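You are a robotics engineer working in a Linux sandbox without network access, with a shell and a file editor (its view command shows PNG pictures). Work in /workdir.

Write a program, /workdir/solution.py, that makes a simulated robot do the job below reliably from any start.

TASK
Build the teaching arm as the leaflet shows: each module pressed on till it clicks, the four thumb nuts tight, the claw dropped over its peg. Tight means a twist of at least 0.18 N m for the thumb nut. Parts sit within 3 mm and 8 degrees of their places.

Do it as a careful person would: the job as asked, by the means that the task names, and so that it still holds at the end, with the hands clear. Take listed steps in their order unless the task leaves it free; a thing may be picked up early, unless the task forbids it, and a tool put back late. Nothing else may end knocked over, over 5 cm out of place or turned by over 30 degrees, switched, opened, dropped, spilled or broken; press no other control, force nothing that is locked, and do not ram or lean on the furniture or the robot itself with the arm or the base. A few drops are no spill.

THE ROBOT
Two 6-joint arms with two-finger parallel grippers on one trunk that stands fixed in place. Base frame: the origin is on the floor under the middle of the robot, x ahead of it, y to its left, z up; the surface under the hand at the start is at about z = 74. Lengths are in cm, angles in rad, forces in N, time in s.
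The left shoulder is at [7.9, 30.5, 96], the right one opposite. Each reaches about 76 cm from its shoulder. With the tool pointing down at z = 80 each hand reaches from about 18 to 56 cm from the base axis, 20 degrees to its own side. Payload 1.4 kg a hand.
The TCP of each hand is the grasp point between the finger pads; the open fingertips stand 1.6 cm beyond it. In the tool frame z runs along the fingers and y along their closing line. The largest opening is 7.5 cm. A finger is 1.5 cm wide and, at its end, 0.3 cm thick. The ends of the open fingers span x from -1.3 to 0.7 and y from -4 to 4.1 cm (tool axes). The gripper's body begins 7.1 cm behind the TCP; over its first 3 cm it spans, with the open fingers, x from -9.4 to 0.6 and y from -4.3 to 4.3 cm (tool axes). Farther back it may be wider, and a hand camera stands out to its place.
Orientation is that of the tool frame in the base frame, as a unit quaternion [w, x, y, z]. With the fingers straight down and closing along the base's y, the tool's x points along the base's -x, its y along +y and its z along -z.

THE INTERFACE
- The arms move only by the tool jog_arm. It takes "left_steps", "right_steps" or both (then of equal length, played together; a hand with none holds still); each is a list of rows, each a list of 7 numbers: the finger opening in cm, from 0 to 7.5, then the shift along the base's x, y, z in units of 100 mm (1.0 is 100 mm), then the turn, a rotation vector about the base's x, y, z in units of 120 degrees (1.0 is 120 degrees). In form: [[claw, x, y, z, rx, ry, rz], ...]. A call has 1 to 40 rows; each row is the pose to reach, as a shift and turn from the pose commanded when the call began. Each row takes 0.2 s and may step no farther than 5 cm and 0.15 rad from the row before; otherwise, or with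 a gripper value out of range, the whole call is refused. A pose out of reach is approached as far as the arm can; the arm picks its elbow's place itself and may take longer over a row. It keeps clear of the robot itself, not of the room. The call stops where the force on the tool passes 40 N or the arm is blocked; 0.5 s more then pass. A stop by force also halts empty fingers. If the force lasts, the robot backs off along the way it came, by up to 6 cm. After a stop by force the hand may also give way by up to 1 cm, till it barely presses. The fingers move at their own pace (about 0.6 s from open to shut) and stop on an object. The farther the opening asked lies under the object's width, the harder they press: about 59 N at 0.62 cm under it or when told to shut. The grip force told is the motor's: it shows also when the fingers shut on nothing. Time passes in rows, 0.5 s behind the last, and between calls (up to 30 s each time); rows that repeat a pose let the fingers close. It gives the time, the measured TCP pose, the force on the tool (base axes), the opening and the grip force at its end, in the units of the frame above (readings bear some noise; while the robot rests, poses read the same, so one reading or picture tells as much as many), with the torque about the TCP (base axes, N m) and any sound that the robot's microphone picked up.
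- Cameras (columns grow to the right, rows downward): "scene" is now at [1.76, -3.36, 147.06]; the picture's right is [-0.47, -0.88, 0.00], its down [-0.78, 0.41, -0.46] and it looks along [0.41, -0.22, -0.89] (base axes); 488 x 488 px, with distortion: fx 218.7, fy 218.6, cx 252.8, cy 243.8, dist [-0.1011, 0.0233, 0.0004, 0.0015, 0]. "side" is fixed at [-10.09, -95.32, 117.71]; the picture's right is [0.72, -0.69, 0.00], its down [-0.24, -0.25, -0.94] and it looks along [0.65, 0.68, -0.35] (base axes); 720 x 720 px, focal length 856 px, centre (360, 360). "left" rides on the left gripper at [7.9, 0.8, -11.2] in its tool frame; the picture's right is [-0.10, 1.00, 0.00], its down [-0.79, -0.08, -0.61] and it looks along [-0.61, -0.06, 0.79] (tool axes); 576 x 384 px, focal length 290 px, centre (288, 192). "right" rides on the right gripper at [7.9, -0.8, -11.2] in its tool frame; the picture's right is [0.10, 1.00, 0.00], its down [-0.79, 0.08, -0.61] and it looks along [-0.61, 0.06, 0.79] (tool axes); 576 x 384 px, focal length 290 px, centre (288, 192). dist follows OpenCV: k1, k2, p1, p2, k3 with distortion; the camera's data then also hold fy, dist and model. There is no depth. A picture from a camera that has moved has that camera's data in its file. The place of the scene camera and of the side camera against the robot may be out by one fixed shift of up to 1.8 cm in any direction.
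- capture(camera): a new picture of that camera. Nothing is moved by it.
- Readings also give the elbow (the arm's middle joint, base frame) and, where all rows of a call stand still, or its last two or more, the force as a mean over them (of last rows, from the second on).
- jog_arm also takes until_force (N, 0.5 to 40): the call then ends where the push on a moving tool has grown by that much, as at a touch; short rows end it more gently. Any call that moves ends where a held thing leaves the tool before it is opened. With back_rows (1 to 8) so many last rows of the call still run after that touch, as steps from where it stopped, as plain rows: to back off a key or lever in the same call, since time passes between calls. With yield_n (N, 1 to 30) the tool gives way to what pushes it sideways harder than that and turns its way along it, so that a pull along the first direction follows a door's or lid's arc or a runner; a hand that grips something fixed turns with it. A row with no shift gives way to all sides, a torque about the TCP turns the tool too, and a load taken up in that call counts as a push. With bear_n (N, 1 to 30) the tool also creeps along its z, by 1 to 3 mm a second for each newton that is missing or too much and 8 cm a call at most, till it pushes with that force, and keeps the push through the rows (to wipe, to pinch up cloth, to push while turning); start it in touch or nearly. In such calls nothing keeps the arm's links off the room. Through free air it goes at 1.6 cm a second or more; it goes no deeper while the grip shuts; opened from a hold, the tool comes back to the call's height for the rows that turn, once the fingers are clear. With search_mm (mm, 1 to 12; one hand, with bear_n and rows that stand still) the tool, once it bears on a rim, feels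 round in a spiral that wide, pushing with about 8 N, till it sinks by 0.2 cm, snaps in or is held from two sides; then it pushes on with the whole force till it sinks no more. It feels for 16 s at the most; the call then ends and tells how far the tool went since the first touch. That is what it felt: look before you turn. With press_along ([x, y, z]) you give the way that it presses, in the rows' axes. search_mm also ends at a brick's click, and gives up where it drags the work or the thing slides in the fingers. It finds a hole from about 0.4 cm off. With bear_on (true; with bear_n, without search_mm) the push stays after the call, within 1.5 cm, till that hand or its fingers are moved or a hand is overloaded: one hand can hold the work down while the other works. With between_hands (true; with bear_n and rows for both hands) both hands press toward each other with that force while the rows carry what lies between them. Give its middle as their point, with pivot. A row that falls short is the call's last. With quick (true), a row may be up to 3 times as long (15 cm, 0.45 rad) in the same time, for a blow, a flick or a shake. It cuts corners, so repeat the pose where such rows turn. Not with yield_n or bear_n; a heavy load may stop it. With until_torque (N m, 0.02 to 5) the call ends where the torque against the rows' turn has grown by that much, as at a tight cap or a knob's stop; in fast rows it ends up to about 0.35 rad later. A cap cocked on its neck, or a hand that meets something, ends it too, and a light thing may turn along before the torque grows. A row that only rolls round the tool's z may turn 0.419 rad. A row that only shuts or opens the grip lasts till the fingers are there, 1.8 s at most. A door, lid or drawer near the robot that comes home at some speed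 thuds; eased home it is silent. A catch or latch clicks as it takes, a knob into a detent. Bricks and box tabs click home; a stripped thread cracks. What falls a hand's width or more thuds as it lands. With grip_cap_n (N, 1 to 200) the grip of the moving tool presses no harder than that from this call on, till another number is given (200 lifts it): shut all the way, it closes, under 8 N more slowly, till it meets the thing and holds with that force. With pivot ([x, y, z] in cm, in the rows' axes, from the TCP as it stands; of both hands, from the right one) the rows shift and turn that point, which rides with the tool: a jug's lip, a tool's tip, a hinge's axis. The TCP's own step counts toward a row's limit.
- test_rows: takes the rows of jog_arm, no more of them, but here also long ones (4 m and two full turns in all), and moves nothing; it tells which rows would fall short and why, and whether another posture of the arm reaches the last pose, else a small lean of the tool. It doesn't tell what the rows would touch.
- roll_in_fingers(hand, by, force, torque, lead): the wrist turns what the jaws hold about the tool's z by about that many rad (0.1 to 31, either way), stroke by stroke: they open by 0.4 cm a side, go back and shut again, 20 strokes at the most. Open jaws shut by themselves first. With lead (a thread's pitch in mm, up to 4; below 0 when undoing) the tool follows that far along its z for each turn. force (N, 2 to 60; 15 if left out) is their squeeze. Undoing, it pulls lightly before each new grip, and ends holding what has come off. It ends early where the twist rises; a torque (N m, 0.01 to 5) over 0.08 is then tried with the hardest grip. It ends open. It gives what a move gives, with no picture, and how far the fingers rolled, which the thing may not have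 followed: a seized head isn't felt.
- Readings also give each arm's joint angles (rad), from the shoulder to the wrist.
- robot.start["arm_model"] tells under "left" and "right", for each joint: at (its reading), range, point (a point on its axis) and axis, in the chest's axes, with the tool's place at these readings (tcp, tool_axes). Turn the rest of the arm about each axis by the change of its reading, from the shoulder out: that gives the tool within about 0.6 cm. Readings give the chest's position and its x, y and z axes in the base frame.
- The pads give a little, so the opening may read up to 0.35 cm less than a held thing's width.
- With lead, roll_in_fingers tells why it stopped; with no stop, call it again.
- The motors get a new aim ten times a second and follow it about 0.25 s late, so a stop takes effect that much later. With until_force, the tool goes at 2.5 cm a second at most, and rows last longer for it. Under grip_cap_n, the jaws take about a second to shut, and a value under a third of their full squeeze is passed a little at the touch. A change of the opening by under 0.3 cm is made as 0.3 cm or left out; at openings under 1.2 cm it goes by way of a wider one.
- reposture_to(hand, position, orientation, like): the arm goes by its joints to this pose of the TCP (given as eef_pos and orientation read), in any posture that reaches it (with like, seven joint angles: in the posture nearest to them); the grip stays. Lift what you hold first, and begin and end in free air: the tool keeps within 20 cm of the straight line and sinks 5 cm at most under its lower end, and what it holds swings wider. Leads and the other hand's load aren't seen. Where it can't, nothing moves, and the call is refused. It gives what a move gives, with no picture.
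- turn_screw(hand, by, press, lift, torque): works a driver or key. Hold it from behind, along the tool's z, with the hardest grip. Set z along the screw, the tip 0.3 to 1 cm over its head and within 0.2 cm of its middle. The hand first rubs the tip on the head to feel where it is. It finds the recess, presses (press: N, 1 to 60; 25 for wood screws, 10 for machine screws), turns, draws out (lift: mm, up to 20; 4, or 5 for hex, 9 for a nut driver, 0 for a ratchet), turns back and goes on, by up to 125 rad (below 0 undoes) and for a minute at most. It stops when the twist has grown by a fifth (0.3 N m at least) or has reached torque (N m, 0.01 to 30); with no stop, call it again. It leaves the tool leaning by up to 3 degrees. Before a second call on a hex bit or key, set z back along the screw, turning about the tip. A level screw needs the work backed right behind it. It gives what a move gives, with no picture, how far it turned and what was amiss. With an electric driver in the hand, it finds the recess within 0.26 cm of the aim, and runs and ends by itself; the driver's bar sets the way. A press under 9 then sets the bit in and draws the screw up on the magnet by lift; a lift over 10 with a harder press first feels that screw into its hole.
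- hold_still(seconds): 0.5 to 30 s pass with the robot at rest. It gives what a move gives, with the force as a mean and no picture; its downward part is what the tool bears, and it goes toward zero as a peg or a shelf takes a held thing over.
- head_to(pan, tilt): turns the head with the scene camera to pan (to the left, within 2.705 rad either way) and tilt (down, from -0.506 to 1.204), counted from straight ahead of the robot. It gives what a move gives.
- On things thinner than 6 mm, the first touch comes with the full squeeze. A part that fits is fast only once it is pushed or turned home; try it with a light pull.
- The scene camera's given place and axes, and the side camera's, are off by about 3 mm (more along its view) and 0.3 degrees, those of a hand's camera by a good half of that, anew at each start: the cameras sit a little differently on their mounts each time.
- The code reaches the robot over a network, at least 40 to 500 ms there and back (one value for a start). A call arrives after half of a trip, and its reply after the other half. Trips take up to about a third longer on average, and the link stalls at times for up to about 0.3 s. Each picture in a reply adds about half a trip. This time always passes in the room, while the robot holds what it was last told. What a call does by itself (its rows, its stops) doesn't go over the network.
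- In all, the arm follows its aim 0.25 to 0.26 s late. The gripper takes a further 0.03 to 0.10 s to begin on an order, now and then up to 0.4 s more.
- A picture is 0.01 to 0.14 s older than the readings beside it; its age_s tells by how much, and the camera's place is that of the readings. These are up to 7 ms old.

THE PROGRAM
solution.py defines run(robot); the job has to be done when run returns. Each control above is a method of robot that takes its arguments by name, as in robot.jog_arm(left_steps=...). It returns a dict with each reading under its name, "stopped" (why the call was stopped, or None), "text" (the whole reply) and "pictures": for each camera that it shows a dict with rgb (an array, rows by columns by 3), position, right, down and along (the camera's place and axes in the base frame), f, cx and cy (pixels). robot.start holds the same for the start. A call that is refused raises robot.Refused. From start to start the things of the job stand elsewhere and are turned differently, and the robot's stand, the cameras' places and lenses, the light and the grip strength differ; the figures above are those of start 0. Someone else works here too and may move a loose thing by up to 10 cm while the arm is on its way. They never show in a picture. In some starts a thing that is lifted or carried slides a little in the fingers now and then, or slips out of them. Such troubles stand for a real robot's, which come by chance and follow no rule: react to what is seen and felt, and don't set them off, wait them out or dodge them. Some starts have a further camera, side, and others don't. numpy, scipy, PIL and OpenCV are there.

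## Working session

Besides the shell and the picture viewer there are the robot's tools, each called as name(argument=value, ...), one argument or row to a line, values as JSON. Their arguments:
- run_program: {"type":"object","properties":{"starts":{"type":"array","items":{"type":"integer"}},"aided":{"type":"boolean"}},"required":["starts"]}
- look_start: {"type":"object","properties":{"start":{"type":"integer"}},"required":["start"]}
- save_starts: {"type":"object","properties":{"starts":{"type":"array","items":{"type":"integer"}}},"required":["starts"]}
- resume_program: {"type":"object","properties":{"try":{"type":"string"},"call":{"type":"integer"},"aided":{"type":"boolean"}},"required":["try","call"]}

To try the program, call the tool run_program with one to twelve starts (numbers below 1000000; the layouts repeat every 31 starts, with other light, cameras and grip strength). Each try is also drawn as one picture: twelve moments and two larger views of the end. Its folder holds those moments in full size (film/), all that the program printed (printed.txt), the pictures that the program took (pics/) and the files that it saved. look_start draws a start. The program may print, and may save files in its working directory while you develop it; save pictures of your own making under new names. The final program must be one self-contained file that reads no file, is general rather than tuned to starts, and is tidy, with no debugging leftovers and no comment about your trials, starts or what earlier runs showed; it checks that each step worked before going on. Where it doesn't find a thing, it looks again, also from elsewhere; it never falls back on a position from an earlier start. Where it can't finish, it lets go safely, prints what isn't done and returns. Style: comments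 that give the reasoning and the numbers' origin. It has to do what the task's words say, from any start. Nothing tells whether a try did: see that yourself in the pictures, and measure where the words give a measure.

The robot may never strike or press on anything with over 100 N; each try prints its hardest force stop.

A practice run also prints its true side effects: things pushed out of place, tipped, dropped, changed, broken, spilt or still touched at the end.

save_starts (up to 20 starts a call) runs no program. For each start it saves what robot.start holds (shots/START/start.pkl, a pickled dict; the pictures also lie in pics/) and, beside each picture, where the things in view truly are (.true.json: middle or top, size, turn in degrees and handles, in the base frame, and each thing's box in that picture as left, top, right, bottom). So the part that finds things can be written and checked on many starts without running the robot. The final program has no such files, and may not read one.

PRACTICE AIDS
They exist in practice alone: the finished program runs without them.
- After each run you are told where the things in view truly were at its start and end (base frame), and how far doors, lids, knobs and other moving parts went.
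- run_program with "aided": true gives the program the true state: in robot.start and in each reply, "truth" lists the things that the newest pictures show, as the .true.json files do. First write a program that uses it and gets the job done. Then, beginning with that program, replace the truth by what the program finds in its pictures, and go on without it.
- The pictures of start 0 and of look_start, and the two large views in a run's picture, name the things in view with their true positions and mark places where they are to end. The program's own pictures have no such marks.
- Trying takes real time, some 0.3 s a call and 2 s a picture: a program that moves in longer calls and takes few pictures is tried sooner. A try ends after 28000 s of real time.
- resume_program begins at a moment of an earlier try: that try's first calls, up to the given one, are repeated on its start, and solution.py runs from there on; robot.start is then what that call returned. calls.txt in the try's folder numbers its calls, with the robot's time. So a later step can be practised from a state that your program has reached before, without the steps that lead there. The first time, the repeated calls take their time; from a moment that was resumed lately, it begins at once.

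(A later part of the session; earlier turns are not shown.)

```bash
cd /workdir; cat src/a_geometry.py src/b_shapes.py src/e_arm.py
```

```text
import collections
import functools
import itertools

import cv2
import numpy as np
from scipy.spatial import ConvexHull

DEG = np.pi / 180
UP = np.array([0., 0., 1.])
TABLE_Z = 74.0


# ---------------------------------------------------------------- geometry

def unit(v):
    return v / (np.linalg.norm(v, axis=-1, keepdims=True) + 1e-12)


def cross_matrix(v):
    return np.array([[0, -v[2], v[1]], [v[2], 0, -v[0]], [-v[1], v[0], 0]])


def turn(vector):
    return cv2.Rodrigues(np.array(vector, float))[0]


def turn_of(rotation):
    return cv2.Rodrigues(np.ascontiguousarray(rotation, float))[0].ravel()


def about(axis, angle):
    """Rotations about one coordinate axis, for an angle or an array of them."""
    i, j = (axis + 1) % 3, (axis + 2) % 3
    R = np.zeros(np.shape(angle) + (3, 3))
    R[..., axis, axis] = 1
    R[..., i, i] = R[..., j, j] = np.cos(angle)
    R[..., j, i] = np.sin(angle)
    R[..., i, j] = -np.sin(angle)
    return R


def pose(place=(0, 0, 0), R=None, yaw=0.):
    """A 4 x 4 pose; places and rotations may be stacked."""
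    R = about(2, yaw) if R is None else R
    T = np.zeros(np.broadcast_shapes(np.shape(place)[:-1], R.shape[:-2]) + (4, 4))
    T[..., :3, :3], T[..., :3, 3], T[..., 3, 3] = R, place, 1
    return T


def inv(T):
    return np.linalg.inv(T)


def move(T, points):
    return np.asarray(points, float) @ T[:3, :3].T + T[:3, 3]


def move_each(poses, points):
    return points @ poses[:, :3, :3].transpose(0, 2, 1) + poses[:, None, :3, 3]


def nudged(T, step):
    """T shifted by step[:3] and turned about its own origin by step[3:] (outer axes)."""
    return pose(T[:3, 3] + step[:3], turn(step[3:]) @ T[:3, :3])


def step_between(A, B):
    return np.r_[B[:3, 3] - A[:3, 3], turn_of(B[:3, :3] @ A[:3, :3].T)]


def raised(T, height):
    return pose(UP * height) @ T


def yaw_of(T):
    return np.arctan2(T[1, 0], T[0, 0])


def lean_of(T):
    return np.arccos(np.clip(T[2, 2], -1, 1))


def on_table(T):
    """The level pose on the table that lies under T."""
    return pose((*T[:2, 3], TABLE_Z), yaw=yaw_of(T))


def nearest_rotation(M):
    U, _, V = np.linalg.svd(M)
    return U @ V


# ---------------------------------------------------------------- solids

(ANY, TABLE, BLACK, SLATE, GREY, WHITE, ORANGE, GOLD, GREEN, RED, BLUE, ALU, STEEL,
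 FINGER) = range(14)
CUBE = np.array(list(itertools.product((-1., 1.), repeat=3)))
SIDES = (-1, 1)


def span(middle, length):
    return middle - length / 2, middle + length / 2


def box(colour, x, y, z, yaw=0.):
    """Each extent is a (from, to) pair, or a length that is centred on the origin."""
    ends = np.array([span(0, e) if np.isscalar(e) else e for e in (x, y, z)], float)
    return ends.mean(1), (ends[:, 1] - ends[:, 0]) / 2, about(2, yaw), False, colour


def rod(colour, diameter, x, y, z):
    """A cylinder along the axis whose extent is a (from, to) pair."""
    axis = [np.isscalar(e) for e in (x, y, z)].index(False)
    start, end = (x, y, z)[axis]
    half = np.array([diameter, diameter, abs(end - start)]) / 2
    middle = np.array([np.mean(e) for e in (x, y, z)])
    return middle, half, np.roll(np.eye(3), axis + 1, 0), True, colour


class Shape:
    """A union of coloured boxes and cylinders."""

    def __init__(self, solids):
        self.solids = solids
        self.centre, self.half, self.axes, self.round, self.colour = map(np.array, zip(*solids))
        corners = CUBE * self.half[:, None] @ self.axes.transpose(0, 2, 1) + self.centre[:, None]
        self.low, self.high = corners.min((0, 1)), corners.max((0, 1))
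        self.middle = (self.low + self.high) / 2
        self.radius = np.linalg.norm(self.high - self.low) / 2
        self._skin = None

    def placed(self, T):
        return [(move(T, c), h, T[:3, :3] @ R, *rest) for c, h, R, *rest in self.solids]

    def distance(self, points):
        """Signed distance of the points from the surface."""
        local = (points - self.centre[:, None]) @ self.axes
        radial = np.linalg.norm(local[self.round, :, :2], axis=2)
        local[self.round, :, 0] = radial
        local[self.round, :, 1] = 0
        beyond = np.abs(local) - self.half[:, None]
        return (np.linalg.norm(np.maximum(beyond, 0), axis=2) + np.minimum(beyond.max(2), 0)).min(0)

    def cast(self, eye, rays):
        """Ray parameter, colour and normal at the first hit of each ray."""
        o = np.einsum('mji,mj->mi', self.axes, eye - self.centre)[:, :, None].astype('f4')
        d = (self.axes.transpose(0, 2, 1) @ rays.T).astype('f4') + 1e-9
        half = self.half[:, :, None].astype('f4')
        middle, width = -o / d, np.abs(half / d)
        near, far = middle - width, middle + width
        r = self.round
        if r.any():
            a = d[r, 0] ** 2 + d[r, 1] ** 2
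            b = -(o[r, 0] * d[r, 0] + o[r, 1] * d[r, 1]) / a
            c = (half[r, 0] ** 2 - (o[r, 0] + b * d[r, 0]) ** 2 - (o[r, 1] + b * d[r, 1]) ** 2) / a
            root = np.sign(c) * np.sqrt(np.abs(c))
            near[r, 0] = near[r, 1] = b - root
            far[r, 0] = far[r, 1] = b + root
        t = near.max(1)
        t[(t > far.min(1)) | (t < 0)] = np.inf
        solid, ray = t.argmin(0), np.arange(len(rays))
        t, face = t[solid, ray], near[solid, :, ray].argmax(1)
        normal = np.zeros((len(rays), 3))
        normal[ray, face] = -np.sign(d[solid, face, ray])
        wall = r[solid] & (face < 2) & np.isfinite(t)
        s = solid[wall]
        normal[wall, :2] = unit(o[s, :2, 0] + t[wall, None] * d[s, :2, ray[wall]])
        return t, self.colour[solid], np.einsum('nij,nj->ni', self.axes[solid], normal)

    def outline(self, eye, spacing):
        """Points and directions along the edges and rims that face the eye."""
        points, directions = [], []
        for centre, half, axes, is_round, _ in self.solids:
            e = axes.T @ (eye - centre)
            found, lines = [], []
            if is_round:
                count = max(8, int(2 * np.pi * half[0] / spacing))
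                ring = about(2, np.arange(count) * 2 * np.pi / count)
                for end in SIDES:
                    seen = (end * e[2] > half[2]) | (ring[:, :, 0] @ e > half[0])
                    if half[2] > .03 or end * e[2] > 0:
                        found.append((ring[seen, :, 0] + end * UP, ring[seen, :, 1]))
                off_axis = np.hypot(e[0], e[1])
                if off_axis > 1.05 * half[0]:
                    for side in SIDES:
                        angle = np.arctan2(e[1], e[0]) + side * np.arccos(half[0] / off_axis)
                        lines.append((2, about(2, angle)[:, 0]))
            else:
                for axis, a, b in itertools.product(range(3), SIDES, SIDES):
                    i, j = (axis + 1) % 3, (axis + 2) % 3
                    doubled = (half[i] < .03 and a * e[i] < 0) or (half[j] < .03 and b * e[j] < 0)
                    if (a * e[i] > half[i] or b * e[j] > half[j]) and not doubled:
                        lines.append((axis, np.roll([0., a, b], axis)))
            for axis, through in lines:
                count = int(2 * half[axis] / spacing + .5)
                along = np.tile(np.eye(3)[axis], (count, 1))
                found.append((through + along * (2 * np.arange(count)[:, None] + 1 - count)
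                              / max(count, 1), along))
            for spots, along in found:
                points.append(centre + spots * half @ axes.T)
                directions.append(along @ axes.T)
        return np.vstack(points), np.vstack(directions)

    def skin(self):
        """Points on the outer surface: places, normals, colours and the area of each."""
        if self._skin is None:
            spacing = .16 * self.radius ** .85
            patches = []
            for centre, half, axes, is_round, colour in self.solids:
                ticks = [np.linspace(-1, 1, n) * (h - .08) if n > 1 else np.zeros(1)
                         for h, n in zip(half, (2 * half / spacing + 1).astype(int))]
                faces = []
                for axis, side in itertools.product([2] if is_round else range(3), SIDES):
                    grid = [[side * half[i]] if i == axis else ticks[i] for i in range(3)]
                    spots = np.array(list(itertools.product(*grid)))
                    area = 4 * half.prod() / half[axis] / len(spots)
                    if is_round:
                        spots = spots[np.hypot(spots[:, 0], spots[:, 1]) < half[0]]
                    faces.append((spots, side * np.eye(3)[axis], area))
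                count = max(6, 3 * len(ticks[0])) if is_round else 0
                for out in about(2, np.arange(count) * 2 * np.pi / max(count, 1))[:, :, 0]:
                    faces.append((out * half[0] + np.outer(ticks[2], UP), out,
                                  4 * np.pi * half[0] * half[2] / count / len(ticks[2])))
                for spots, normal, area in faces:
                    patches += [(centre + axes @ s, axes @ normal, colour, area) for s in spots]
            places, normals, colours, areas = map(np.array, zip(*patches))
            outer = self.distance(places + .05 * normals) > .03
            self._skin = places[outer], normals[outer], colours[outer], areas[outer]
        return self._skin


class Wedge:
    """A stretch of a finger: the convex hull of two rectangular sections."""

    def __init__(self, first, second):
        self.ends = np.array([first, second], float)
        corners = self.ends.reshape(-1, 3)
        self.planes = np.unique(ConvexHull(corners).equations.round(6), axis=0)
        self.middle = corners.mean(0)
        self.radius = np.linalg.norm(corners - self.middle, axis=1).max()

    def cast(self, eye, rays):
        slope = rays @ self.planes[:, :3].T + 1e-12
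        t = -(self.planes[:, :3] @ eye + self.planes[:, 3]) / slope
        near = np.where(slope < 0, t, -np.inf)
        face, far = near.argmax(1), np.where(slope > 0, t, np.inf).min(1)
        t = near.max(1)
        t[(t > far) | (t < 0)] = np.inf
        return t, np.full(len(rays), FINGER), self.planes[face, :3]


def cast(items, rays, table):
    """Depth, colour, normal and item index that each ray meets (all in camera axes)."""
    depth = (table[:3, 2] @ table[:3, 3]) / (rays @ table[:3, 2] + 1e-12)
    depth[depth < 0] = np.inf
    colour = np.where(depth < 200, TABLE, ANY)
    normal = np.tile(table[:3, 2], (len(rays), 1))
    item = np.full(len(rays), -1)
    heading = unit(rays)
    for k, (shape, T) in enumerate(items):
        middle = move(T, shape.middle)
        along = heading @ middle
        near = (middle @ middle - along ** 2 < shape.radius ** 2) & (along > -shape.radius)
        if near.any():
            i = np.flatnonzero(near)
            t, c, n = shape.cast(-T[:3, 3] @ T[:3, :3], rays[i] @ T[:3, :3])
            hit = np.isfinite(t) & (t < depth[i] + 1e-3)
            i = i[hit]
            depth[i], colour[i], normal[i], item[i] = t[hit], c[hit], n[hit] @ T[:3, :3].T, k
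    return depth, colour, normal, item


# ---------------------------------------------------------------- the kit's shapes
# Sizes are in cm, measured in hand-camera pictures of the kit. Each shape has its origin in the
# middle of its underside (under its socket, if it has one) and its x along the base's when fitted.

BASE_TOP, TRAY_TOP, STAND_TOP = 1.385, .8, 1.4
STUDS = [(x, y) for y in (3.6, -3.6) for x in (-8.7, .3)]       # those far from the robot first
LEAFLET_SLOPE = 1.08


def seat_wall(x, y, length, width):
    """The low white wall around a module's seat on the base."""
    thick, z = .29, (BASE_TOP, 1.87)
    return ([box(WHITE, span(x, length), span(y + s * (width - thick) / 2, thick), z) for s in SIDES]
            + [box(WHITE, span(x + s * (length - thick) / 2, thick), span(y, width), z) for s in SIDES])


def claw_link(side, start, end):
    dx, dy = np.subtract(end, start)
    x, y = np.add(start, end) / 2
    return box(GREY, span(x, np.hypot(dx, dy)), span(side * y, .59), (.02, 1.13),
               side * np.arctan2(dy, dx))


SHAPES = {kind: Shape(solids) for kind, solids in {
    'base': [box(SLATE, 21.76, 13., (.77, BASE_TOP)),
             *[rod(STEEL, .56, x, y, (BASE_TOP, 5.6)) for x, y in STUDS],
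             *[rod(ALU, .56, x, y, (5.6, 6.38)) for x, y in STUDS],
             *seat_wall(-4.21, 0, 4.65, 2.67), *seat_wall(6.79, -3.79, 6.29, 3.69),
             *seat_wall(6.79, 3.02, 6.27, 4.67),
             *[rod(BLACK, 3.17, a * 9.48, b * 5.08, (0, .15)) for a in SIDES for b in SIDES]],
    'battery': [box(BLUE, 5.52, 2.93, (0, 1.78))],
    'board': [box(BLACK, 5.48, 3.91, (0, 1.35)), box(GREEN, 5.28, 3.7, (1.35, 1.44)),
              box(WHITE, span(1.39, 1.38), 2.37, (1.44, 1.71)),
              box(GOLD, span(1.39, .43), 1.55, (1.71, 2.34)),
              box(BLACK, span(-1.28, 1.36), span(-.08, 1.36), (1.44, 1.56)),
              box(WHITE, span(-1.31, 2.2), span(1.4, .59), (1.44, 1.62))],
    'radio': [box(RED, 1.35, 2.34, (0, 1.93)), box(ALU, .83, 1.66, (1.93, 1.97))],
    'servo': [box(BLACK, 3.92, 1.93, (0, 1.11)), box(STEEL, 3.92, 1.93, (1.11, 2.29)),
              box(BLACK, 3.92, 1.93, (2.29, 3.5)), rod(WHITE, 1.48, 0, 0, (3.5, 4.42)),
              box(GOLD, .97, .55, (4.42, 5.22))],
    'spacer': [rod(ALU, 1.39, 0, 0, (0, 3.77)), rod(BLACK, .63, 0, 0, (-.01, 3.78))],
    'nut': [rod(GOLD, 2.58, 0, 0, (0, 1.235)), rod(ANY, .6, 0, 0, (-.01, 1.245))],
    'deck': [box(ORANGE, 11.08, 5.2, (0, .54)),
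             *[box(ORANGE, span(s * 4.5, 2.18), 9.37, (0, .54)) for s in SIDES],
             *[rod(ANY, .68, a * 4.5, b * 3.6, (.53, .55)) for a in SIDES for b in SIDES],
             rod(ANY, 1.59, 0, 0, (.53, .55))],
    'disc': [rod(WHITE, 5.18, 0, 0, (0, 1.27)), box(GREY, 1.34, .79, (1.27, 2.16))],
    'shoulder': [box(ORANGE, 4.2, 2.4, (0, .79)), box(BLACK, 4.15, 2.34, (.79, 3.35)),
                 box(GREY, 1.36, .83, (3.35, 4.24)), rod(WHITE, 2.01, 0, (-1.4, 1.4), 2.08)],
    'upper': [*[box(ORANGE, 2.96, span(s * 1.33, .3), (0, 5.75)) for s in SIDES],
              box(SLATE, 2.74, 2.36, (0, 1.35)), box(GREY, 2.74, 2.36, (4.98, 5.75)),
              box(GREY, 1.34, .84, (5.75, 6.63)),
              *[rod(ANY, 1.05, 0, span(s * 1.33, .32), z) for s in SIDES for z in (2.28, 3.99)]],
    'elbow': [box(BLACK, 3.15, 1.94, (0, 2.66)), box(GREY, 1.36, .83, (2.66, 3.54)),
              rod(WHITE, 1.5, 0, (-1.19, 1.19), 1.68)],
    'forearm': [box(ORANGE, 2.76, 2.38, (0, 1.74)), box(ORANGE, (1.38, 8.94), 1.93, (0, .45)),
                *[box(ORANGE, (1.38, 5.77), span(s * 1.05, .28), (0, 1.74)) for s in SIDES],
                box(GREY, 1.32, .81, (1.74, 2.63)), box(GREY, span(7.49, 1.36), .81, (.45, 1.34))],
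    'head': [box(WHITE, 2.18, 2.57, (0, 2.35)), rod(BLACK, 1.25, (1.09, 1.57), 0, 1.57)],
    'claw': [box(BLACK, 2.95, 3.31, (0, 1.97)),
             *[rod(WHITE, 1.39, .49, s * .8, (1.97, 2.19)) for s in SIDES],
             *[claw_link(s, (1.39, 1.31), (3.65, 2.28)) for s in SIDES],
             *[claw_link(s, (3.65, 2.28), (6., 1.41)) for s in SIDES]],
    'tray': [box(WHITE, 19.98, 9.95, (0, .7))],
    'stand': [box(WHITE, 10.35, 7.89, (0, .34)),
              *[box(WHITE, span(s * 4.5, .8), 7.89, (0, STAND_TOP - .05)) for s in SIDES]],
    'leaflet': [box(WHITE, (.5, 16.), 42., (0, .2)),
                *Shape([box(WHITE, (0, 30.), 41.5, (-.4, 0)), box(ANY, (.8, 29.2), 39.9, (0, .02))])
                .placed(pose((0, 0, .3), about(1, -LEAFLET_SLOPE)))],
}.items()}
# The middle of the disc's top, which is all that tells how it is turned.
DISC_TOP = Shape([box(GREY, 1.34, .79, (1.27, 2.16)), box(WHITE, 2.4, 2.4, (1.2, 1.27))])


# ---------------------------------------------------------------- the arms

JOINTS = [0, 1, 3, 4, 5, 6]                 # the third of the seven readings is a dummy
DOWN = np.diag([-1., 1., -1.])              # the tool pointing down, closing along y
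WIDEST = 7.5
ROW_UNITS = np.array([10.] * 3 + [120 * DEG] * 3)

# A finger's sections along the tool's z: (z, x from, x to, thickness), from the hand pictures.
FINGER_SECTIONS = [(1.65, -.8, .25, .28), (-1., -2.8, .5, .72), (-5., -5.6, .4, 2.55),
                   (-7.1, -7.5, .4, 2.7)]


def finger_section(side, z, x0, x1, thickness):
    return [(x, side * y, z) for x in (x0, x1) for y in (0, thickness)]


FINGERS = {side: [Wedge(finger_section(side, *a), finger_section(side, *b))
                  for a, b in zip(FINGER_SECTIONS, FINGER_SECTIONS[1:])] for side in SIDES}
PALM = Shape([box(FINGER, (-9.4, .6), 13., (-9., -6.))])


def tool_axes(heading, tilt):
    """Fingers down, then swung by tilt about their closing line toward the heading."""
    return about(2, heading) @ about(1, -np.asarray(tilt, float)) @ DOWN


class Setback(Exception):
    """A step went wrong in a way that a fresh attempt may mend; blame: by the way it was tried."""

    def __init__(self, reason, blame=True):
        super().__init__(reason)
        self.blame = blame


class Arm:
    """Kinematics and reading errors of one arm, and the moves that it makes.

    Joint angles are kept in one convention for both arms: swing, shoulder, elbow, wrist pitch,
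    wrist yaw and roll, the last two being zero with the tool in the arm's plane.
    """

    # The readings' errors: six joint offsets, the sag of four joints under weight, and a shift.
    ERROR_SPREAD = [.035] * 6 + [.035] * 4 + [.5] * 3
    # What that model leaves over, and the joint travel (rad) after which it is a new draw.
    SLACK, SLACK_TRAVEL = np.array([.07] * 3 + [.25 * DEG] * 3), .6
    # Friction makes each joint stop about this far short of its command.
    STICTION = np.array([.1, .17, .17, .5, .33, .33]) * DEG
    # N m per rad between a joint's command and the link that it drives.
    STIFFNESS = np.array([300., 300., 300., 20., 20., 20.])

    def __init__(self, robot, side, kalman):
        self.robot, self.side, self.kalman = robot, side, kalman
        model = robot.start['arm_model'][side]
        chest = np.array(robot.start['chest position'])
        points, axes = np.array(model['point'])[JOINTS] + chest, np.array(model['axis'])[JOINTS]
        tool = pose(chest + model['tcp'], nearest_rotation(np.array(model['tool_axes']).T))
        outward = unit((points[1] - points[0]) * [1, 1, 0])
        self.signs = np.sign([axes[0, 2], 1, 1, 1, -axes[4] @ outward, axes[5] @ tool[:3, 2]])
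        self.zero = np.array([0, 0, 0, 0, np.pi / 2, 0])
        limits = self.signs * (np.array(model['range'])[JOINTS].T - self.zero)
        self.limits = np.sort(limits, 0)
        q = self.signs * (np.array(model['at'])[JOINTS] - self.zero)
        # Links as complex numbers (up + i outward), each for a joint angle of zero.
        wrist = points[4] + axes[4] * ((points[5] - points[4]) @ axes[4])
        chain = np.vstack([points[:4], wrist])
        self.links = (np.diff(chain @ UP + 1j * chain @ outward)
                      * np.exp(-1j * np.r_[0, np.cumsum(q[1:4])]))
        self.foot, self.grip_offset = points[0], (tool[:3, 3] - wrist) @ tool[:3, :3]

        self.q, self.aim = q, q
        self.opening = self.gap = WIDEST
        self.errors = np.zeros(len(self.ERROR_SPREAD))
        kalman.enrol(self, self.ERROR_SPREAD)
        self.tool = Frame(kalman, self, np.eye(4), self.SLACK)
        self.table_tint = np.zeros(3, 'f4')
        view = View(robot.start['pictures'][side], self.table_tint)
        self.reported_mount = inv(tool) @ view.reported
        self.camera = Frame(kalman, self.tool, self.reported_mount, [.15] * 3 + [.3 * DEG] * 3)
        self.held, self.clicks = None, 0
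        self.drag, self.offset = np.zeros(6), np.zeros(6)

    # ---- kinematics

    def skeleton(self, q):
        """Tool poses, and the places of foot, shoulder, elbow, wrist and wrist centre."""
        q = np.asarray(q)
        pitch = np.concatenate([0 * q[..., :1], np.cumsum(q[..., 1:4], -1)], -1)
        plane = np.cumsum(self.links * np.exp(1j * pitch), -1)
        plane = np.concatenate([0 * plane[..., :1], plane], -1)[..., None]
        swing = about(2, q[..., 0])
        joints = self.foot + plane.real * UP + plane.imag * swing[..., None, :, 0]
        R = (swing @ about(1, pitch[..., 3] - np.pi) @ about(0, -q[..., 4])
             @ about(2, -q[..., 5]) @ DOWN)
        return pose(joints[..., 4, :] + R @ self.grip_offset, R), joints

    def forward(self, q):
        return self.skeleton(q)[0]

    def inverse(self, T):
        """Elbow-up joint angles for poses as the motors read them; NaN where out of reach."""
        wrist = T[..., :3, 3] - T[..., :3, :3] @ self.grip_offset - self.foot
        swing = np.arctan2(wrist[..., 1], wrist[..., 0])
        M = about(2, -swing) @ T[..., :3, :3] @ DOWN
        pitch = np.arctan2(M[..., 0, 2], M[..., 2, 2]) + np.pi
        yaw = np.arcsin(np.clip(M[..., 1, 2], -1, 1))
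        roll = -np.arctan2(M[..., 1, 0], M[..., 1, 1])
        column, upper, fore, hand = self.links
        reach = (wrist[..., 2] + 1j * np.hypot(wrist[..., 0], wrist[..., 1])
                 - column - hand * np.exp(1j * pitch))
        cosine = (abs(reach) ** 2 - abs(upper) ** 2 - abs(fore) ** 2) / (2 * abs(upper * fore))
        elbow = np.arccos(np.where(abs(cosine) < 1, cosine, np.nan)) - np.angle(fore / upper)
        shoulder = np.angle(reach) - np.angle(upper + fore * np.exp(1j * elbow))
        return np.stack([swing, shoulder, elbow, pitch - shoulder - elbow, yaw, roll], -1)

    def room(self, q):
        """The least angle by which joints may still turn; the elbow counts as ending straight."""
        straight = -np.angle(self.links[2] / self.links[1])
        room = np.minimum(q - self.limits[0], self.limits[1] - q).min(-1)
        return np.nan_to_num(np.minimum(room, .5 * (q[..., 2] - straight)), nan=-1.)

    def jacobian(self, q):
        T, joints = self.skeleton(q)
        swing = about(2, q[0])
        yaw_axis = -(swing @ about(1, q[1:4].sum() - np.pi))[:, 0]
        axes = np.array([UP, swing[:, 1], swing[:, 1], swing[:, 1], yaw_axis, T[:3, 2]])
        return np.vstack([np.cross(axes, T[:3, 3] - joints[[0, 1, 2, 3, 4, 4]]).T, axes.T])

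    def sag(self, q):
        """The pattern of the weight's torque on the shoulder, elbow and two wrist joints."""
        T, joints = self.skeleton(q)
        hand = T[..., :3, :] @ [-4.4, 0, -14., 1]
        places = np.concatenate([joints, hand[..., None, :]], -2) @ about(2, q[..., 0])
        _, shoulder, elbow, wrist, _, hand = np.moveaxis(places[..., 0], -1, 0)
        sideways = (places[..., 5, 1] - places[..., 4, 1]) * -np.cos(q[..., 1:4].sum(-1))
        return np.stack([hand + elbow + .7 * wrist - 2.7 * shoulder,
                         hand + .7 * wrist - 1.7 * elbow, hand - wrist, sideways], -1) / 50

    def bent(self, q):
        bent = q + self.errors[:6]
        bent[..., 1:5] += self.sag(q) * self.errors[6:10]
        return bent

    def true_pose(self, q):
        return pose(self.errors[10:]) @ self.forward(self.bent(np.asarray(q)))

    def joints_for(self, T):
        """The readings at which the tool truly has this pose."""
        bent = self.inverse(pose(-self.errors[10:]) @ T @ inv(self.tool.local))
        q = bent
        for _ in range(3):
            q = q + bent - self.bent(q)
        return q

    # ---- the filter's side

    @property
    def pose(self):
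        return self.true_pose(self.q)

    def locate(self):
        slopes = np.zeros((6, len(self.kalman.cov)))
        J = self.jacobian(self.bent(self.q))
        slopes[:, self.index] = np.c_[J, J[:, 1:5] * self.sag(self.q), np.eye(6)[:, :3]]
        return self.pose, slopes

    def shift(self, step):
        self.errors = self.errors + step

    def unsettle(self, keep):
        self.kalman.fade(self.tool, keep, self.SLACK)
        self.tool.local = nudged(np.eye(4), keep * step_between(np.eye(4), self.tool.local))

    def arrive(self, T):
        """Takes in a new reading of the tool's pose."""
        q = self.inverse(T)
        if np.isfinite(q).all():
            self.unsettle(.9 * np.exp(-np.abs(q - self.q).sum() / self.SLACK_TRAVEL))
            self.q = q

    def read(self, reply):
        q = self.signs * (np.array(reply[self.side + '_joint angles'])[JOINTS] - self.zero)
        self.arrive(pose(reply[self.side + '_eef_pos'], self.forward(q)[:3, :3]))
        self.gap, self.squeeze = reply[self.side + '_finger_gap'], reply[self.side + '_finger_force']
        self.force = np.array(reply[self.side + '_force'])
        self.torque = np.array(reply[self.side + '_ft_torque'])

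    def listen(self, reply):
        heard = str(reply.get('heard'))
        self.clicks += 'snap' in heard or 'click' in heard
        if reply.get('heard') or reply.get('stopped'): log('   HEARD', heard, reply.get('stopped'))   #DEV
        return reply

    def capture(self):
        reply = self.listen(self.robot.capture(camera=self.side))
        view = View(reply['pictures'][self.side], self.table_tint)
        view.n = getattr(self.robot, 'n', 0)   #DEV
        self.recall(view)
        return view

    def recall(self, view):
        """Takes the arm to stand as it did for this picture."""
        self.arrive(view.reported @ inv(self.reported_mount))

    def hand_items(self):
        T = self.tool.pose
        return [(wedge, T @ pose((0, side * self.gap / 2, 0)))
                for side in SIDES for wedge in FINGERS[side]] + [(PALM, T)]

    # ---- moving

    def jog(self, path, openings=None, quick=False):
        """Plays joint angles row by row; the rows count from the last command."""
        openings = np.broadcast_to(self.opening if openings is None else openings, len(path))
        stride = 13. if quick else 4.5
        rows = [(q, float(opening)) for a, b, opening in zip([self.aim, *path], path, openings)
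                for q in self.between(a, b, stride)]
        for first in range(0, len(rows), 40):
            stretch, start = rows[first:first + 40], self.forward(self.aim)
            steps = [[opening, *(step_between(start, self.forward(q)) / ROW_UNITS).tolist()]
                     for q, opening in stretch]
            reply = self.listen(self.robot.jog_arm(**{self.side + '_steps': steps}, quick=quick))
            self.read(reply)
            self.aim, self.opening = stretch[-1]
            if reply['stopped']:
                # A stop sets the command to the reading.
                self.aim, self.offset = self.q, np.zeros(6)
                raise Setback(reply['stopped'])

    def between(self, start, end, stride):
        """Joint angles from start (left out) to end, the tool making at most this stride."""
        poses = self.forward(np.linspace(start, end, 5))
        steps = np.array([step_between(a, b) for a, b in zip(poses, poses[1:])])
        count = 4 * max(np.linalg.norm(steps[:, :3], axis=1).max() / stride,
                        np.linalg.norm(steps[:, 3:], axis=1).max() / (.032 * stride))
        return list(np.linspace(start, end, max(1, int(np.ceil(count))) + 1)[1:])

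    def line(self, waypoints, stride, start=None):
        """Tool poses along straight lines through the waypoints."""
        poses = [self.tool.pose if start is None else start]
        for T in waypoints:
            origin, step = poses[-1], step_between(poses[-1], T)
            count = int(max(np.linalg.norm(step[:3]) / stride, np.linalg.norm(step[3:]) / .09)) + 1
            poses += [nudged(origin, step * (k + 1) / count) for k in range(count)]
        return poses[1:]

    def rows_for(self, poses):
        """Commands that lead the tool through the poses, allowing for each joint's friction."""
        path = self.joints_for(np.array(poses))
        if not np.isfinite(path).all():
            raise Setback('the arm cannot reach that far')
        rows = []
        for before, q in zip(np.vstack([self.q, path]), path):
            self.drag = np.clip(self.drag + 4 * (q - before), -self.STICTION, self.STICTION)
            rows.append(q + self.drag + self.offset)
        return rows

    def give(self, force, point):
        """How far beyond its place each joint is to be sent to push with this force at a point.

        The wrist is far softer than the arm, so a command that merely lies below a tilted tool
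        would push along the fingers and shove the work aside.
        """
        lever = point - self.tool.pose[:3, 3]
        return self.jacobian(self.q).T @ np.r_[force, np.cross(lever, force)] / 100 / self.STIFFNESS

    def steer(self, *waypoints, stride=1., free=True):
        """Straight moves; where they end free of any touch, they show what commands are off by."""
        rows = self.rows_for(self.line(waypoints, stride))
        self.jog(rows + rows[-1:])
        if free:
            self.offset = self.aim - self.q - self.drag
```

```bash
cd /workdir; cat src/c_vision.py src/d_belief.py
```

```text
# ---------------------------------------------------------------- pictures

def colour_features(rgb):
    """Log red/green, log blue/green and log brightness: light and colour cast only shift them."""
    log = np.log(np.asarray(rgb, 'f4') + 10)
    return np.stack([log[..., 0] - log[..., 1], log[..., 2] - log[..., 1], log.mean(-1)], -1)


# Each colour's features less the table's, as they spread in hand pictures of the kit:
# three means, three standard deviations and the correlations 0-1, 0-2 and 1-2.
COLOURS = np.array([
    (0, 0, 0, .5, .5, .8, 0, 0, 0),                                 # anything
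    (-.003, .003, -.061, .026, .025, .182, -.05, .09, -.11),        # table
    (.121, -.064, -1.161, .054, .055, .268, -.62, .40, -.44),       # black
    (.153, -.089, -.493, .026, .027, .167, -.08, -.03, .01),        # slate
    (.141, -.080, -.562, .033, .034, .281, -.36, .24, -.33),        # grey
    (.186, -.175, .240, .028, .026, .197, -.12, -.09, -.06),        # white
    (.755, -.656, -.277, .141, .160, .288, -.53, -.32, .17),        # orange
    (.350, -.898, -.329, .087, .120, .289, -.12, -.12, .15),        # gold
    (-.357, -.561, -.570, .283, .104, .253, -.23, .43, -.16),       # green
    (1.174, -.023, -.882, .137, .089, .277, -.01, -.09, -.04),      # red
    (-.249, .392, -.504, .139, .110, .345, -.51, .41, -.35),        # blue
    (.167, -.139, .048, .036, .041, .195, -.59, .14, -.21),         # aluminium
    (.065, -.021, -.505, .067, .054, .232, -.80, -.24, .21),        # steel
    (.164, -.119, -.783, .031, .033, .215, -.30, .24, -.26),        # finger
])
TINT = COLOURS[:, :3].astype('f4')
WHITEN = np.array([np.linalg.cholesky(np.linalg.inv(
    np.outer(row[:3], row[:3]) * [[1, row[3], row[4]], [row[3], 1, row[5]], [row[4], row[5], 1]]))
    for row in COLOURS[:, 3:]], 'f4')


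def misfit(features, colour):
    z = np.einsum('...i,...ij->...j', features - TINT[colour], WHITEN[colour])
    return (z * z).sum(-1)


def likeness(features, colour):
    """Log likelihood of a colour: zero at four standard deviations, long-tailed for shadows."""
    z = (features - TINT[colour]) @ WHITEN[colour]
    return (6 - 5 * np.log1p((z * z).sum(-1) / 7)).astype('f4')


class View:
    """One hand-camera picture, its colours taken relative to the blue of the table."""

    def __init__(self, picture, table_tint):
        self.rgb = picture['rgb'].astype('f4')
        self.size = np.array(self.rgb.shape[1::-1])
        self.focal = picture['f']
        self.centre = np.array([picture['cx'], picture['cy']]) - .5
        axes = np.array([picture['right'], picture['down'], picture['along']]).T
        self.reported = pose(picture['position'], nearest_rotation(axes))
        self.features = colour_features(cv2.GaussianBlur(self.rgb, (0, 0), .6)) - table_tint

    def project(self, points):
        return points[..., :2] / np.maximum(points[..., 2:], .5) * self.focal + self.centre

    def rays(self, pixels):
        flat = (pixels.reshape(-1, 2) - self.centre) / self.focal
        return np.c_[flat, np.ones(len(flat))]

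    def inside(self, pixels, margin=0):
        return ((pixels >= margin) & (pixels < self.size - 1 - margin)).all(-1)


def sample(image, pixels):
    return cv2.remap(image, pixels.astype('f4'), None, cv2.INTER_LINEAR,
                     borderMode=cv2.BORDER_REPLICATE)


class Edges:
    """The visible edge points of one shape, each with up to three steps in the picture near it."""

    def __init__(self, view, items, k, table, reach):
        self.view, self.count = view, 0
        shape, T = items[k]
        eye = -T[:3, 3] @ T[:3, :3]
        spacing = 4 * max(np.linalg.norm(eye - shape.middle), 8) / view.focal
        points, directions = shape.outline(eye, spacing)
        seen = move(T, points)
        pixels = view.project(seen)
        tangent = view.project(move(T, points + .02 * directions)) - pixels
        keep = (seen[:, 2] > 3) & view.inside(pixels, 4)
        keep &= np.linalg.norm(tangent, axis=1) * seen[:, 2] > .005 * view.focal
        if keep.sum() < 6:
            return
        points, z, pixels, tangent = points[keep], seen[keep, 2:], pixels[keep], unit(tangent[keep])
        normal = tangent[:, ::-1] * [1, -1]

        # Rays to both sides of each point tell whether it shows, and between which colours.
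        beside = pixels[:, None] + np.array([[-2.2], [-.4], [.4], [2.2]]) * normal[:, None]
        depth, colour, facing, item = (a.reshape(len(z), 4, *a.shape[1:])
                                       for a in cast(items, view.rays(beside), table))
        left, right = colour[:, 1], colour[:, 2]
        keep = (depth[:, 1:3] > z - .25).all(1)
        keep &= ((item[:, 1:3] == k) & (depth[:, 1:3] < z + .35)).any(1)
        keep &= ~((item != k) & (depth < z - .3)).any(1)
        keep &= (left != right) | ((facing[:, 1] * facing[:, 2]).sum(1) < .8)
        if keep.sum() < 6:
            return
        self.points, self.pixels, self.normal = points[keep], pixels[keep], normal[keep]
        self.count = len(self.points)
        left, right, colour = left[keep], right[keep], colour[keep]
        vague = np.isin(left, (ANY, STEEL)) | np.isin(right, (ANY, STEEL))
        narrow = (colour[:, 0] != left) | (colour[:, 3] != right)
        self.trust = (np.where(left == right, .25, 1) * np.where(narrow, .4, 1)
                      * np.where(vague, .5, 1))
        self._match(tangent[keep], left, right, vague, reach)

    def _match(self, tangent, left, right, vague, reach):
        """Scores every step along each normal by its strength and the colours to its sides."""
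        offsets = np.arange(-reach - 2, reach + 2.1, .5)
        line = self.pixels[:, None] + offsets[:, None] * self.normal[:, None]
        profile = sum(sample(self.view.rgb, line + s * tangent[:, None]) for s in (-1.2, 0, 1.2))
        rise = (profile[:, 5:-3] - profile[:, 3:-5]) / 3
        strength = np.sqrt(rise.mean(-1) ** 2 + .5 * rise.var(-1))
        features = sample(self.view.features, line)
        fit = 1 / (1 + (misfit(features[:, :-8], left[:, None]) / 45) ** 2)
        fit /= 1 + (misfit(features[:, 8:], right[:, None]) / 45) ** 2
        weight = np.array([2, 2, 1.])
        wanted = (TINT[right] - TINT[left]) * weight
        got = (features[:, 7:-1] - features[:, 1:-7]) * weight
        agreement = np.clip(.2 + 1.3 * (unit(got) * unit(wanted)[:, None]).sum(-1), 0, 1)
        distinct = ~vague & (np.linalg.norm(wanted, axis=1) > .3)
        score = fit * np.where(distinct[:, None], agreement, .6) / (1 + (8 / (strength + .1)) ** 2)
        before, at, after = strength[:, :-2], strength[:, 1:-1], strength[:, 2:]
        score = score[:, 1:-1] * ((at >= before) & (at > after))
        vertex = np.clip(.5 * (before - after) / np.minimum(before - 2 * at + after, -1e-6), -1, 1)
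        best = np.argsort(-score, 1)[:, :3]
        self.weights = np.take_along_axis(score, best, 1)
        self.offsets = np.take_along_axis(offsets[5:-5] + .5 * vertex, best, 1)

    def system(self, T, blur):
        """Residuals, weights and slopes for a step of the shape, given as T in camera axes."""
        seen = move(T, self.points)
        shift = ((self.view.project(seen) - self.pixels) * self.normal).sum(1)
        residuals = self.offsets - shift[:, None]
        weights = self.weights * np.exp(-.5 * (residuals / blur) ** 2)
        total = weights.sum(1)
        self.hit = total / (total + .15)
        lateral = self.normal * self.view.focal / seen[:, 2:]
        slope = np.c_[lateral, -(lateral * seen[:, :2]).sum(1) / seen[:, 2]]
        return ((weights * residuals).sum(1) / (total + 1e-12), self.hit * self.trust,
                np.c_[slope, np.cross(seen - T[:3, 3], slope)])

    def support(self):
        """The share of the expected edges that the picture bears out."""
        return self.hit @ self.trust / self.trust.sum()


class Evidence:
    """How much better each colour explains each pixel than what is known to be there."""

    CELL = 2

    def __init__(self, view, camera, items):
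        self.view, self.camera, self.to_camera = view, camera, inv(camera)
        width, height = view.size
        self.pixels = np.stack(np.meshgrid(np.arange(0, width, self.CELL),
                                           np.arange(0, height, self.CELL)), -1)
        features = view.features[::self.CELL, ::self.CELL]
        self.like = np.stack([likeness(features, c) for c in range(len(TINT))])
        self.like[ANY] = 0
        # Beyond the table's rim anything may show, so nothing counts there.
        blue = cv2.morphologyEx((self.like[TABLE] > 2).astype('u1'), cv2.MORPH_OPEN,
                                np.ones((5, 5)))
        self.on_table = np.zeros_like(blue)
        if blue.any():
            cv2.fillConvexPoly(self.on_table, cv2.convexHull(cv2.findNonZero(blue)), 1)
        self.back = np.maximum(self.like[TABLE], 0)
        self.depth = np.full(self.back.shape, np.inf)
        self.explain(items)

    def explain(self, items):
        """Takes known things (shape, pose in the base frame) out of the running."""
        depth, colour, _, item = (a.reshape(self.back.shape + a.shape[1:]) for a in cast(
            [(s, self.to_camera @ T) for s, T in items], self.view.rays(self.pixels),
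            self.to_camera @ pose(UP * TABLE_Z)))
        for c in np.unique(colour[item >= 0]):
            covered = (colour == c) & (item >= 0)
            grown = cv2.dilate(covered.astype('u1'), np.ones((3, 3))) > 0
            self.back[grown] = np.maximum(self.back, self.like[WHITE if c == ANY else c])[grown]
        self.depth = np.minimum(self.depth, np.where(item >= 0, depth, np.inf))

    def score(self, shape, poses, thinning=1):
        """Per pose: the gain summed over the surface (cm2), the area that shows, that in all."""
        places, normals, colours, areas = (a[::thinning] for a in shape.skin())
        seen = (self.to_camera @ poses).astype('f4')
        eyes = -(seen[:, None, :3, 3] @ seen[:, :3, :3])[:, 0]
        facing = thinning * areas * np.maximum(unit(eyes - shape.middle) @ normals.T, 0)
        x, y, z = np.moveaxis(seen[:, :3, :3] @ places.T.astype('f4') + seen[:, :3, 3:], 1, 0)
        scale = self.view.focal / self.CELL / np.maximum(z, 1)
        u = (x * scale + (self.view.centre[0] / self.CELL + .5)).astype(int)
        v = (y * scale + (self.view.centre[1] / self.CELL + .5)).astype(int)
        rows, columns = self.back.shape
        inside = (u > 0) & (u < columns) & (v > 0) & (v < rows) & (z > 3)
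        cell = (v * columns + u) * inside
        weight = facing * (inside & (self.depth.take(cell) > z - .5) & (colours != ANY))
        gain = self.like.take(cell + colours * self.back.size) - self.back.take(cell)
        return (np.clip(gain, -3, 3) * weight).sum(1), weight.sum(1), facing.sum(1)

    def spots(self, shape, height):
        """Places at this height where some colour of the shape lies unexplained."""
        _, _, colours, areas = shape.skin()
        main = [c for c in set(colours) - {ANY} if areas[colours == c].sum() > .12 * areas.sum()]
        free = (self.like[main].max(0) - self.back > 1.5) & (self.on_table > 0)
        free = cv2.morphologyEx(free.astype('u1'), cv2.MORPH_OPEN, np.ones((2, 2))) > 0
        rays = self.view.rays(self.pixels[free]) @ self.camera[:3, :3].T
        rays = rays[rays[:, 2] < -.2]
        return self.camera[:3, 3] + rays * (height - self.camera[2, 3]) / rays[:, 2:]


# ---------------------------------------------------------------- what is where

class Filter:
    """One Kalman filter over both arms' reading errors and the poses of all things."""

    def __init__(self):
        self.cov = np.zeros((0, 0))
        self.members = []

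    def enrol(self, member, spread):
        old = len(self.cov)
        self.cov = np.pad(self.cov, (0, len(spread)))
        member.index = np.arange(old, len(self.cov))
        self.members.append(member)
        self.loosen(member, spread)

    def loosen(self, member, spread, axes=None):
        """Adds uncertainty, along the member's own axes if these are given."""
        noise = np.diag(np.square(spread))
        if axes is not None:
            both = np.kron(np.eye(2), axes)
            noise = both @ noise @ both.T
        self.cov[np.ix_(member.index, member.index)] += noise

    def fade(self, member, keep, spread):
        """Keeps this share of what was known about the member; the rest becomes fresh doubt."""
        self.cov[member.index] *= keep
        self.cov[:, member.index] *= keep
        self.loosen(member, np.sqrt(1 - keep ** 2) * np.asarray(spread))

    def shift(self, step):
        for member in self.members:
            member.shift(step[member.index])

    def observe(self, slopes, residual, spread):
        innovation = slopes @ self.cov @ slopes.T + np.diag(np.square(spread))
        gain = np.linalg.solve(innovation, slopes @ self.cov).T
        self.shift(gain @ residual)
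        self.settle(gain @ slopes @ self.cov)

    def settle(self, drop):
        self.cov -= drop
        self.cov = (self.cov + self.cov.T) / 2

    def spread(self, slopes):                                                     #DEV
        return np.sqrt(np.maximum(((slopes @ self.cov) * slopes).sum(1), 0))      #DEV
                                                                                  #DEV
    def save(self):
        return self.cov.copy(), [dict(vars(member)) for member in self.members]

    def restore(self, saved):
        """Takes back a guess that the picture did not bear out."""
        self.cov = saved[0].copy()
        for member, state in zip(self.members, saved[1]):
            vars(member).update(state)


class Frame:
    """An uncertain pose within a parent frame (None: the robot's base frame)."""

    def __init__(self, kalman, parent, local, spread):
        self.kalman, self.parent, self.local = kalman, parent, local
        kalman.enrol(self, spread)

    def shift(self, step):
        self.local = nudged(self.local, step)

    @property
    def pose(self):
        return self.parent.pose @ self.local if self.parent else self.local

    def locate(self):
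        """The pose in the base frame and its slopes with respect to the filter's state."""
        T, slopes = (self.parent.locate() if self.parent
                     else (np.eye(4), np.zeros((6, len(self.kalman.cov)))))
        R = T[:3, :3]
        slopes[:3] -= cross_matrix(R @ self.local[:3, 3]) @ slopes[3:]
        slopes[:3, self.index[:3]] += R
        slopes[3:, self.index[3:]] += R
        return T @ self.local, slopes

    def within(self, other):
        """As locate, but in the axes of another frame."""
        return relative(other.locate(), self.locate()) if other else self.locate()

    def attach(self, parent):
        """Rides with a new parent from now on, without moving."""
        self.local, slopes = self.within(parent)
        self.parent = parent
        cov = self.kalman.cov
        cov[self.index] = slopes @ cov
        cov[:, self.index] = cov @ slopes.T

    def insist(self, other, wanted, spread):
        """Feeds in that the pose within the other frame is the wanted one."""
        T, slopes = self.within(other)
        self.kalman.observe(slopes, step_between(T, wanted), spread)


def relative(outer, inner):
    (A, slopes_a), (B, slopes_b) = outer, inner
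    slopes = slopes_b - slopes_a
    slopes[:3] += cross_matrix(B[:3, 3] - A[:3, 3]) @ slopes_a[3:]
    R = A[:3, :3].T
    return inv(A) @ B, np.vstack([R @ slopes[:3], R @ slopes[3:]])


def spread6(across, up, lean, yaw):
    return np.array([across, across, up, lean * DEG, lean * DEG, yaw * DEG])


class Thing(Frame):
    def __init__(self, kalman, name):
        super().__init__(kalman, None, np.eye(4), np.zeros(6))
        self.name, self.kind = name, name.rstrip(' 1234')
        self.shape = SHAPES[self.kind]
        self.found = False
        self.support = 0.

    def chain(self):
        """This thing, the one that it stands on, and so on down."""
        return [self] + (self.parent.chain() if isinstance(self.parent, Thing) else [])

    @property
    def known(self):
        return all(thing.found for thing in self.chain())

    def rest_on(self, parent, local, spread):
        self.parent, self.local, self.found = parent, local, True
        self.kalman.fade(self, 0, spread)


def fit_edges(kalman, view, camera, things, others, ceiling=14.):
    """Pulls the filter's state until the edges of the things lie on those in the picture.

    Returns the step made, the fall in covariance that goes with it, and each thing's edges.
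    others() gives what else may hide them, as (shape, pose in the base frame).
    """
    total, drop = np.zeros(len(kalman.cov)), np.zeros_like(kalman.cov)
    edges = {}
    while True:
        eye = camera.locate()
        to_camera = inv(eye[0])
        placed = [relative(eye, thing.locate()) for thing in things]
        items = [(thing.shape, T) for thing, (T, _) in zip(things, placed)]
        items += [(shape, to_camera @ T) for shape, T in others()]
        table = to_camera @ pose(UP * TABLE_Z)
        edges, slopes, reaches = {}, [], []
        for k, (thing, (T, slope)) in enumerate(zip(things, placed)):
            doubt = np.sqrt(np.maximum(((slope @ (kalman.cov - drop)) * slope).sum(1), 0))
            play = doubt[:3].max() + .5 * thing.shape.radius * doubt[3:].max()
            distance = max(np.linalg.norm(move(T, thing.shape.middle)), 8)
            reach = np.ceil(np.clip(2.5 + 2.5 * play * view.focal / distance, 3, ceiling))
            found = Edges(view, items, k, table, reach)
            if found.count:
                edges[thing] = found
                slopes.append(slope)
                reaches.append(reach)
        if not edges:
            return total, drop, edges
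        slopes = np.vstack(slopes)
        spread = kalman.cov @ slopes.T
        prior = slopes @ spread
        for share in np.geomspace(.6, .25, 5):
            to_camera = inv(camera.pose)
            info, pull = np.zeros_like(prior), np.zeros(len(prior))
            for k, ((thing, found), reach) in enumerate(zip(edges.items(), reaches)):
                T = to_camera @ thing.pose
                blur = share * reach
                residual, weight, slope = found.system(T, blur)
                weighted = slope.T * weight / (1.3 * blur) ** 2
                # Blur and bevels bias all edges of a thing alike, which caps what they can tell.
                distance = np.linalg.norm(T[:3, 3])
                ray = T[:3, 3] / distance
                floor = np.diag([(.25 * distance / view.focal) ** 2] * 3
                                + [(distance / view.focal * .3 / thing.shape.radius) ** 2] * 3)
                floor[:3, :3] += np.outer(ray, ray) * (
                    .2 * distance ** 2 / view.focal / thing.shape.radius) ** 2
                damping = np.linalg.inv(np.eye(6) + weighted @ slope @ floor)
                rows = slice(6 * k, 6 * k + 6)
                info[rows, rows] = damping @ weighted @ slope
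                pull[rows] = damping @ weighted @ residual
            gain = spread @ np.linalg.inv(np.eye(len(prior)) + info @ prior)
            step = gain @ (pull + info @ (slopes @ total))
            kalman.shift(step - total)
            total = step
        drop = gain @ info @ spread.T
        if max(reaches) <= 4:
            break
        ceiling = max(4., np.ceil(max(reaches) / 2))
    to_camera = inv(camera.pose)
    for thing, found in edges.items():
        found.system(to_camera @ thing.pose, 1.)
    return total, drop, edges
```

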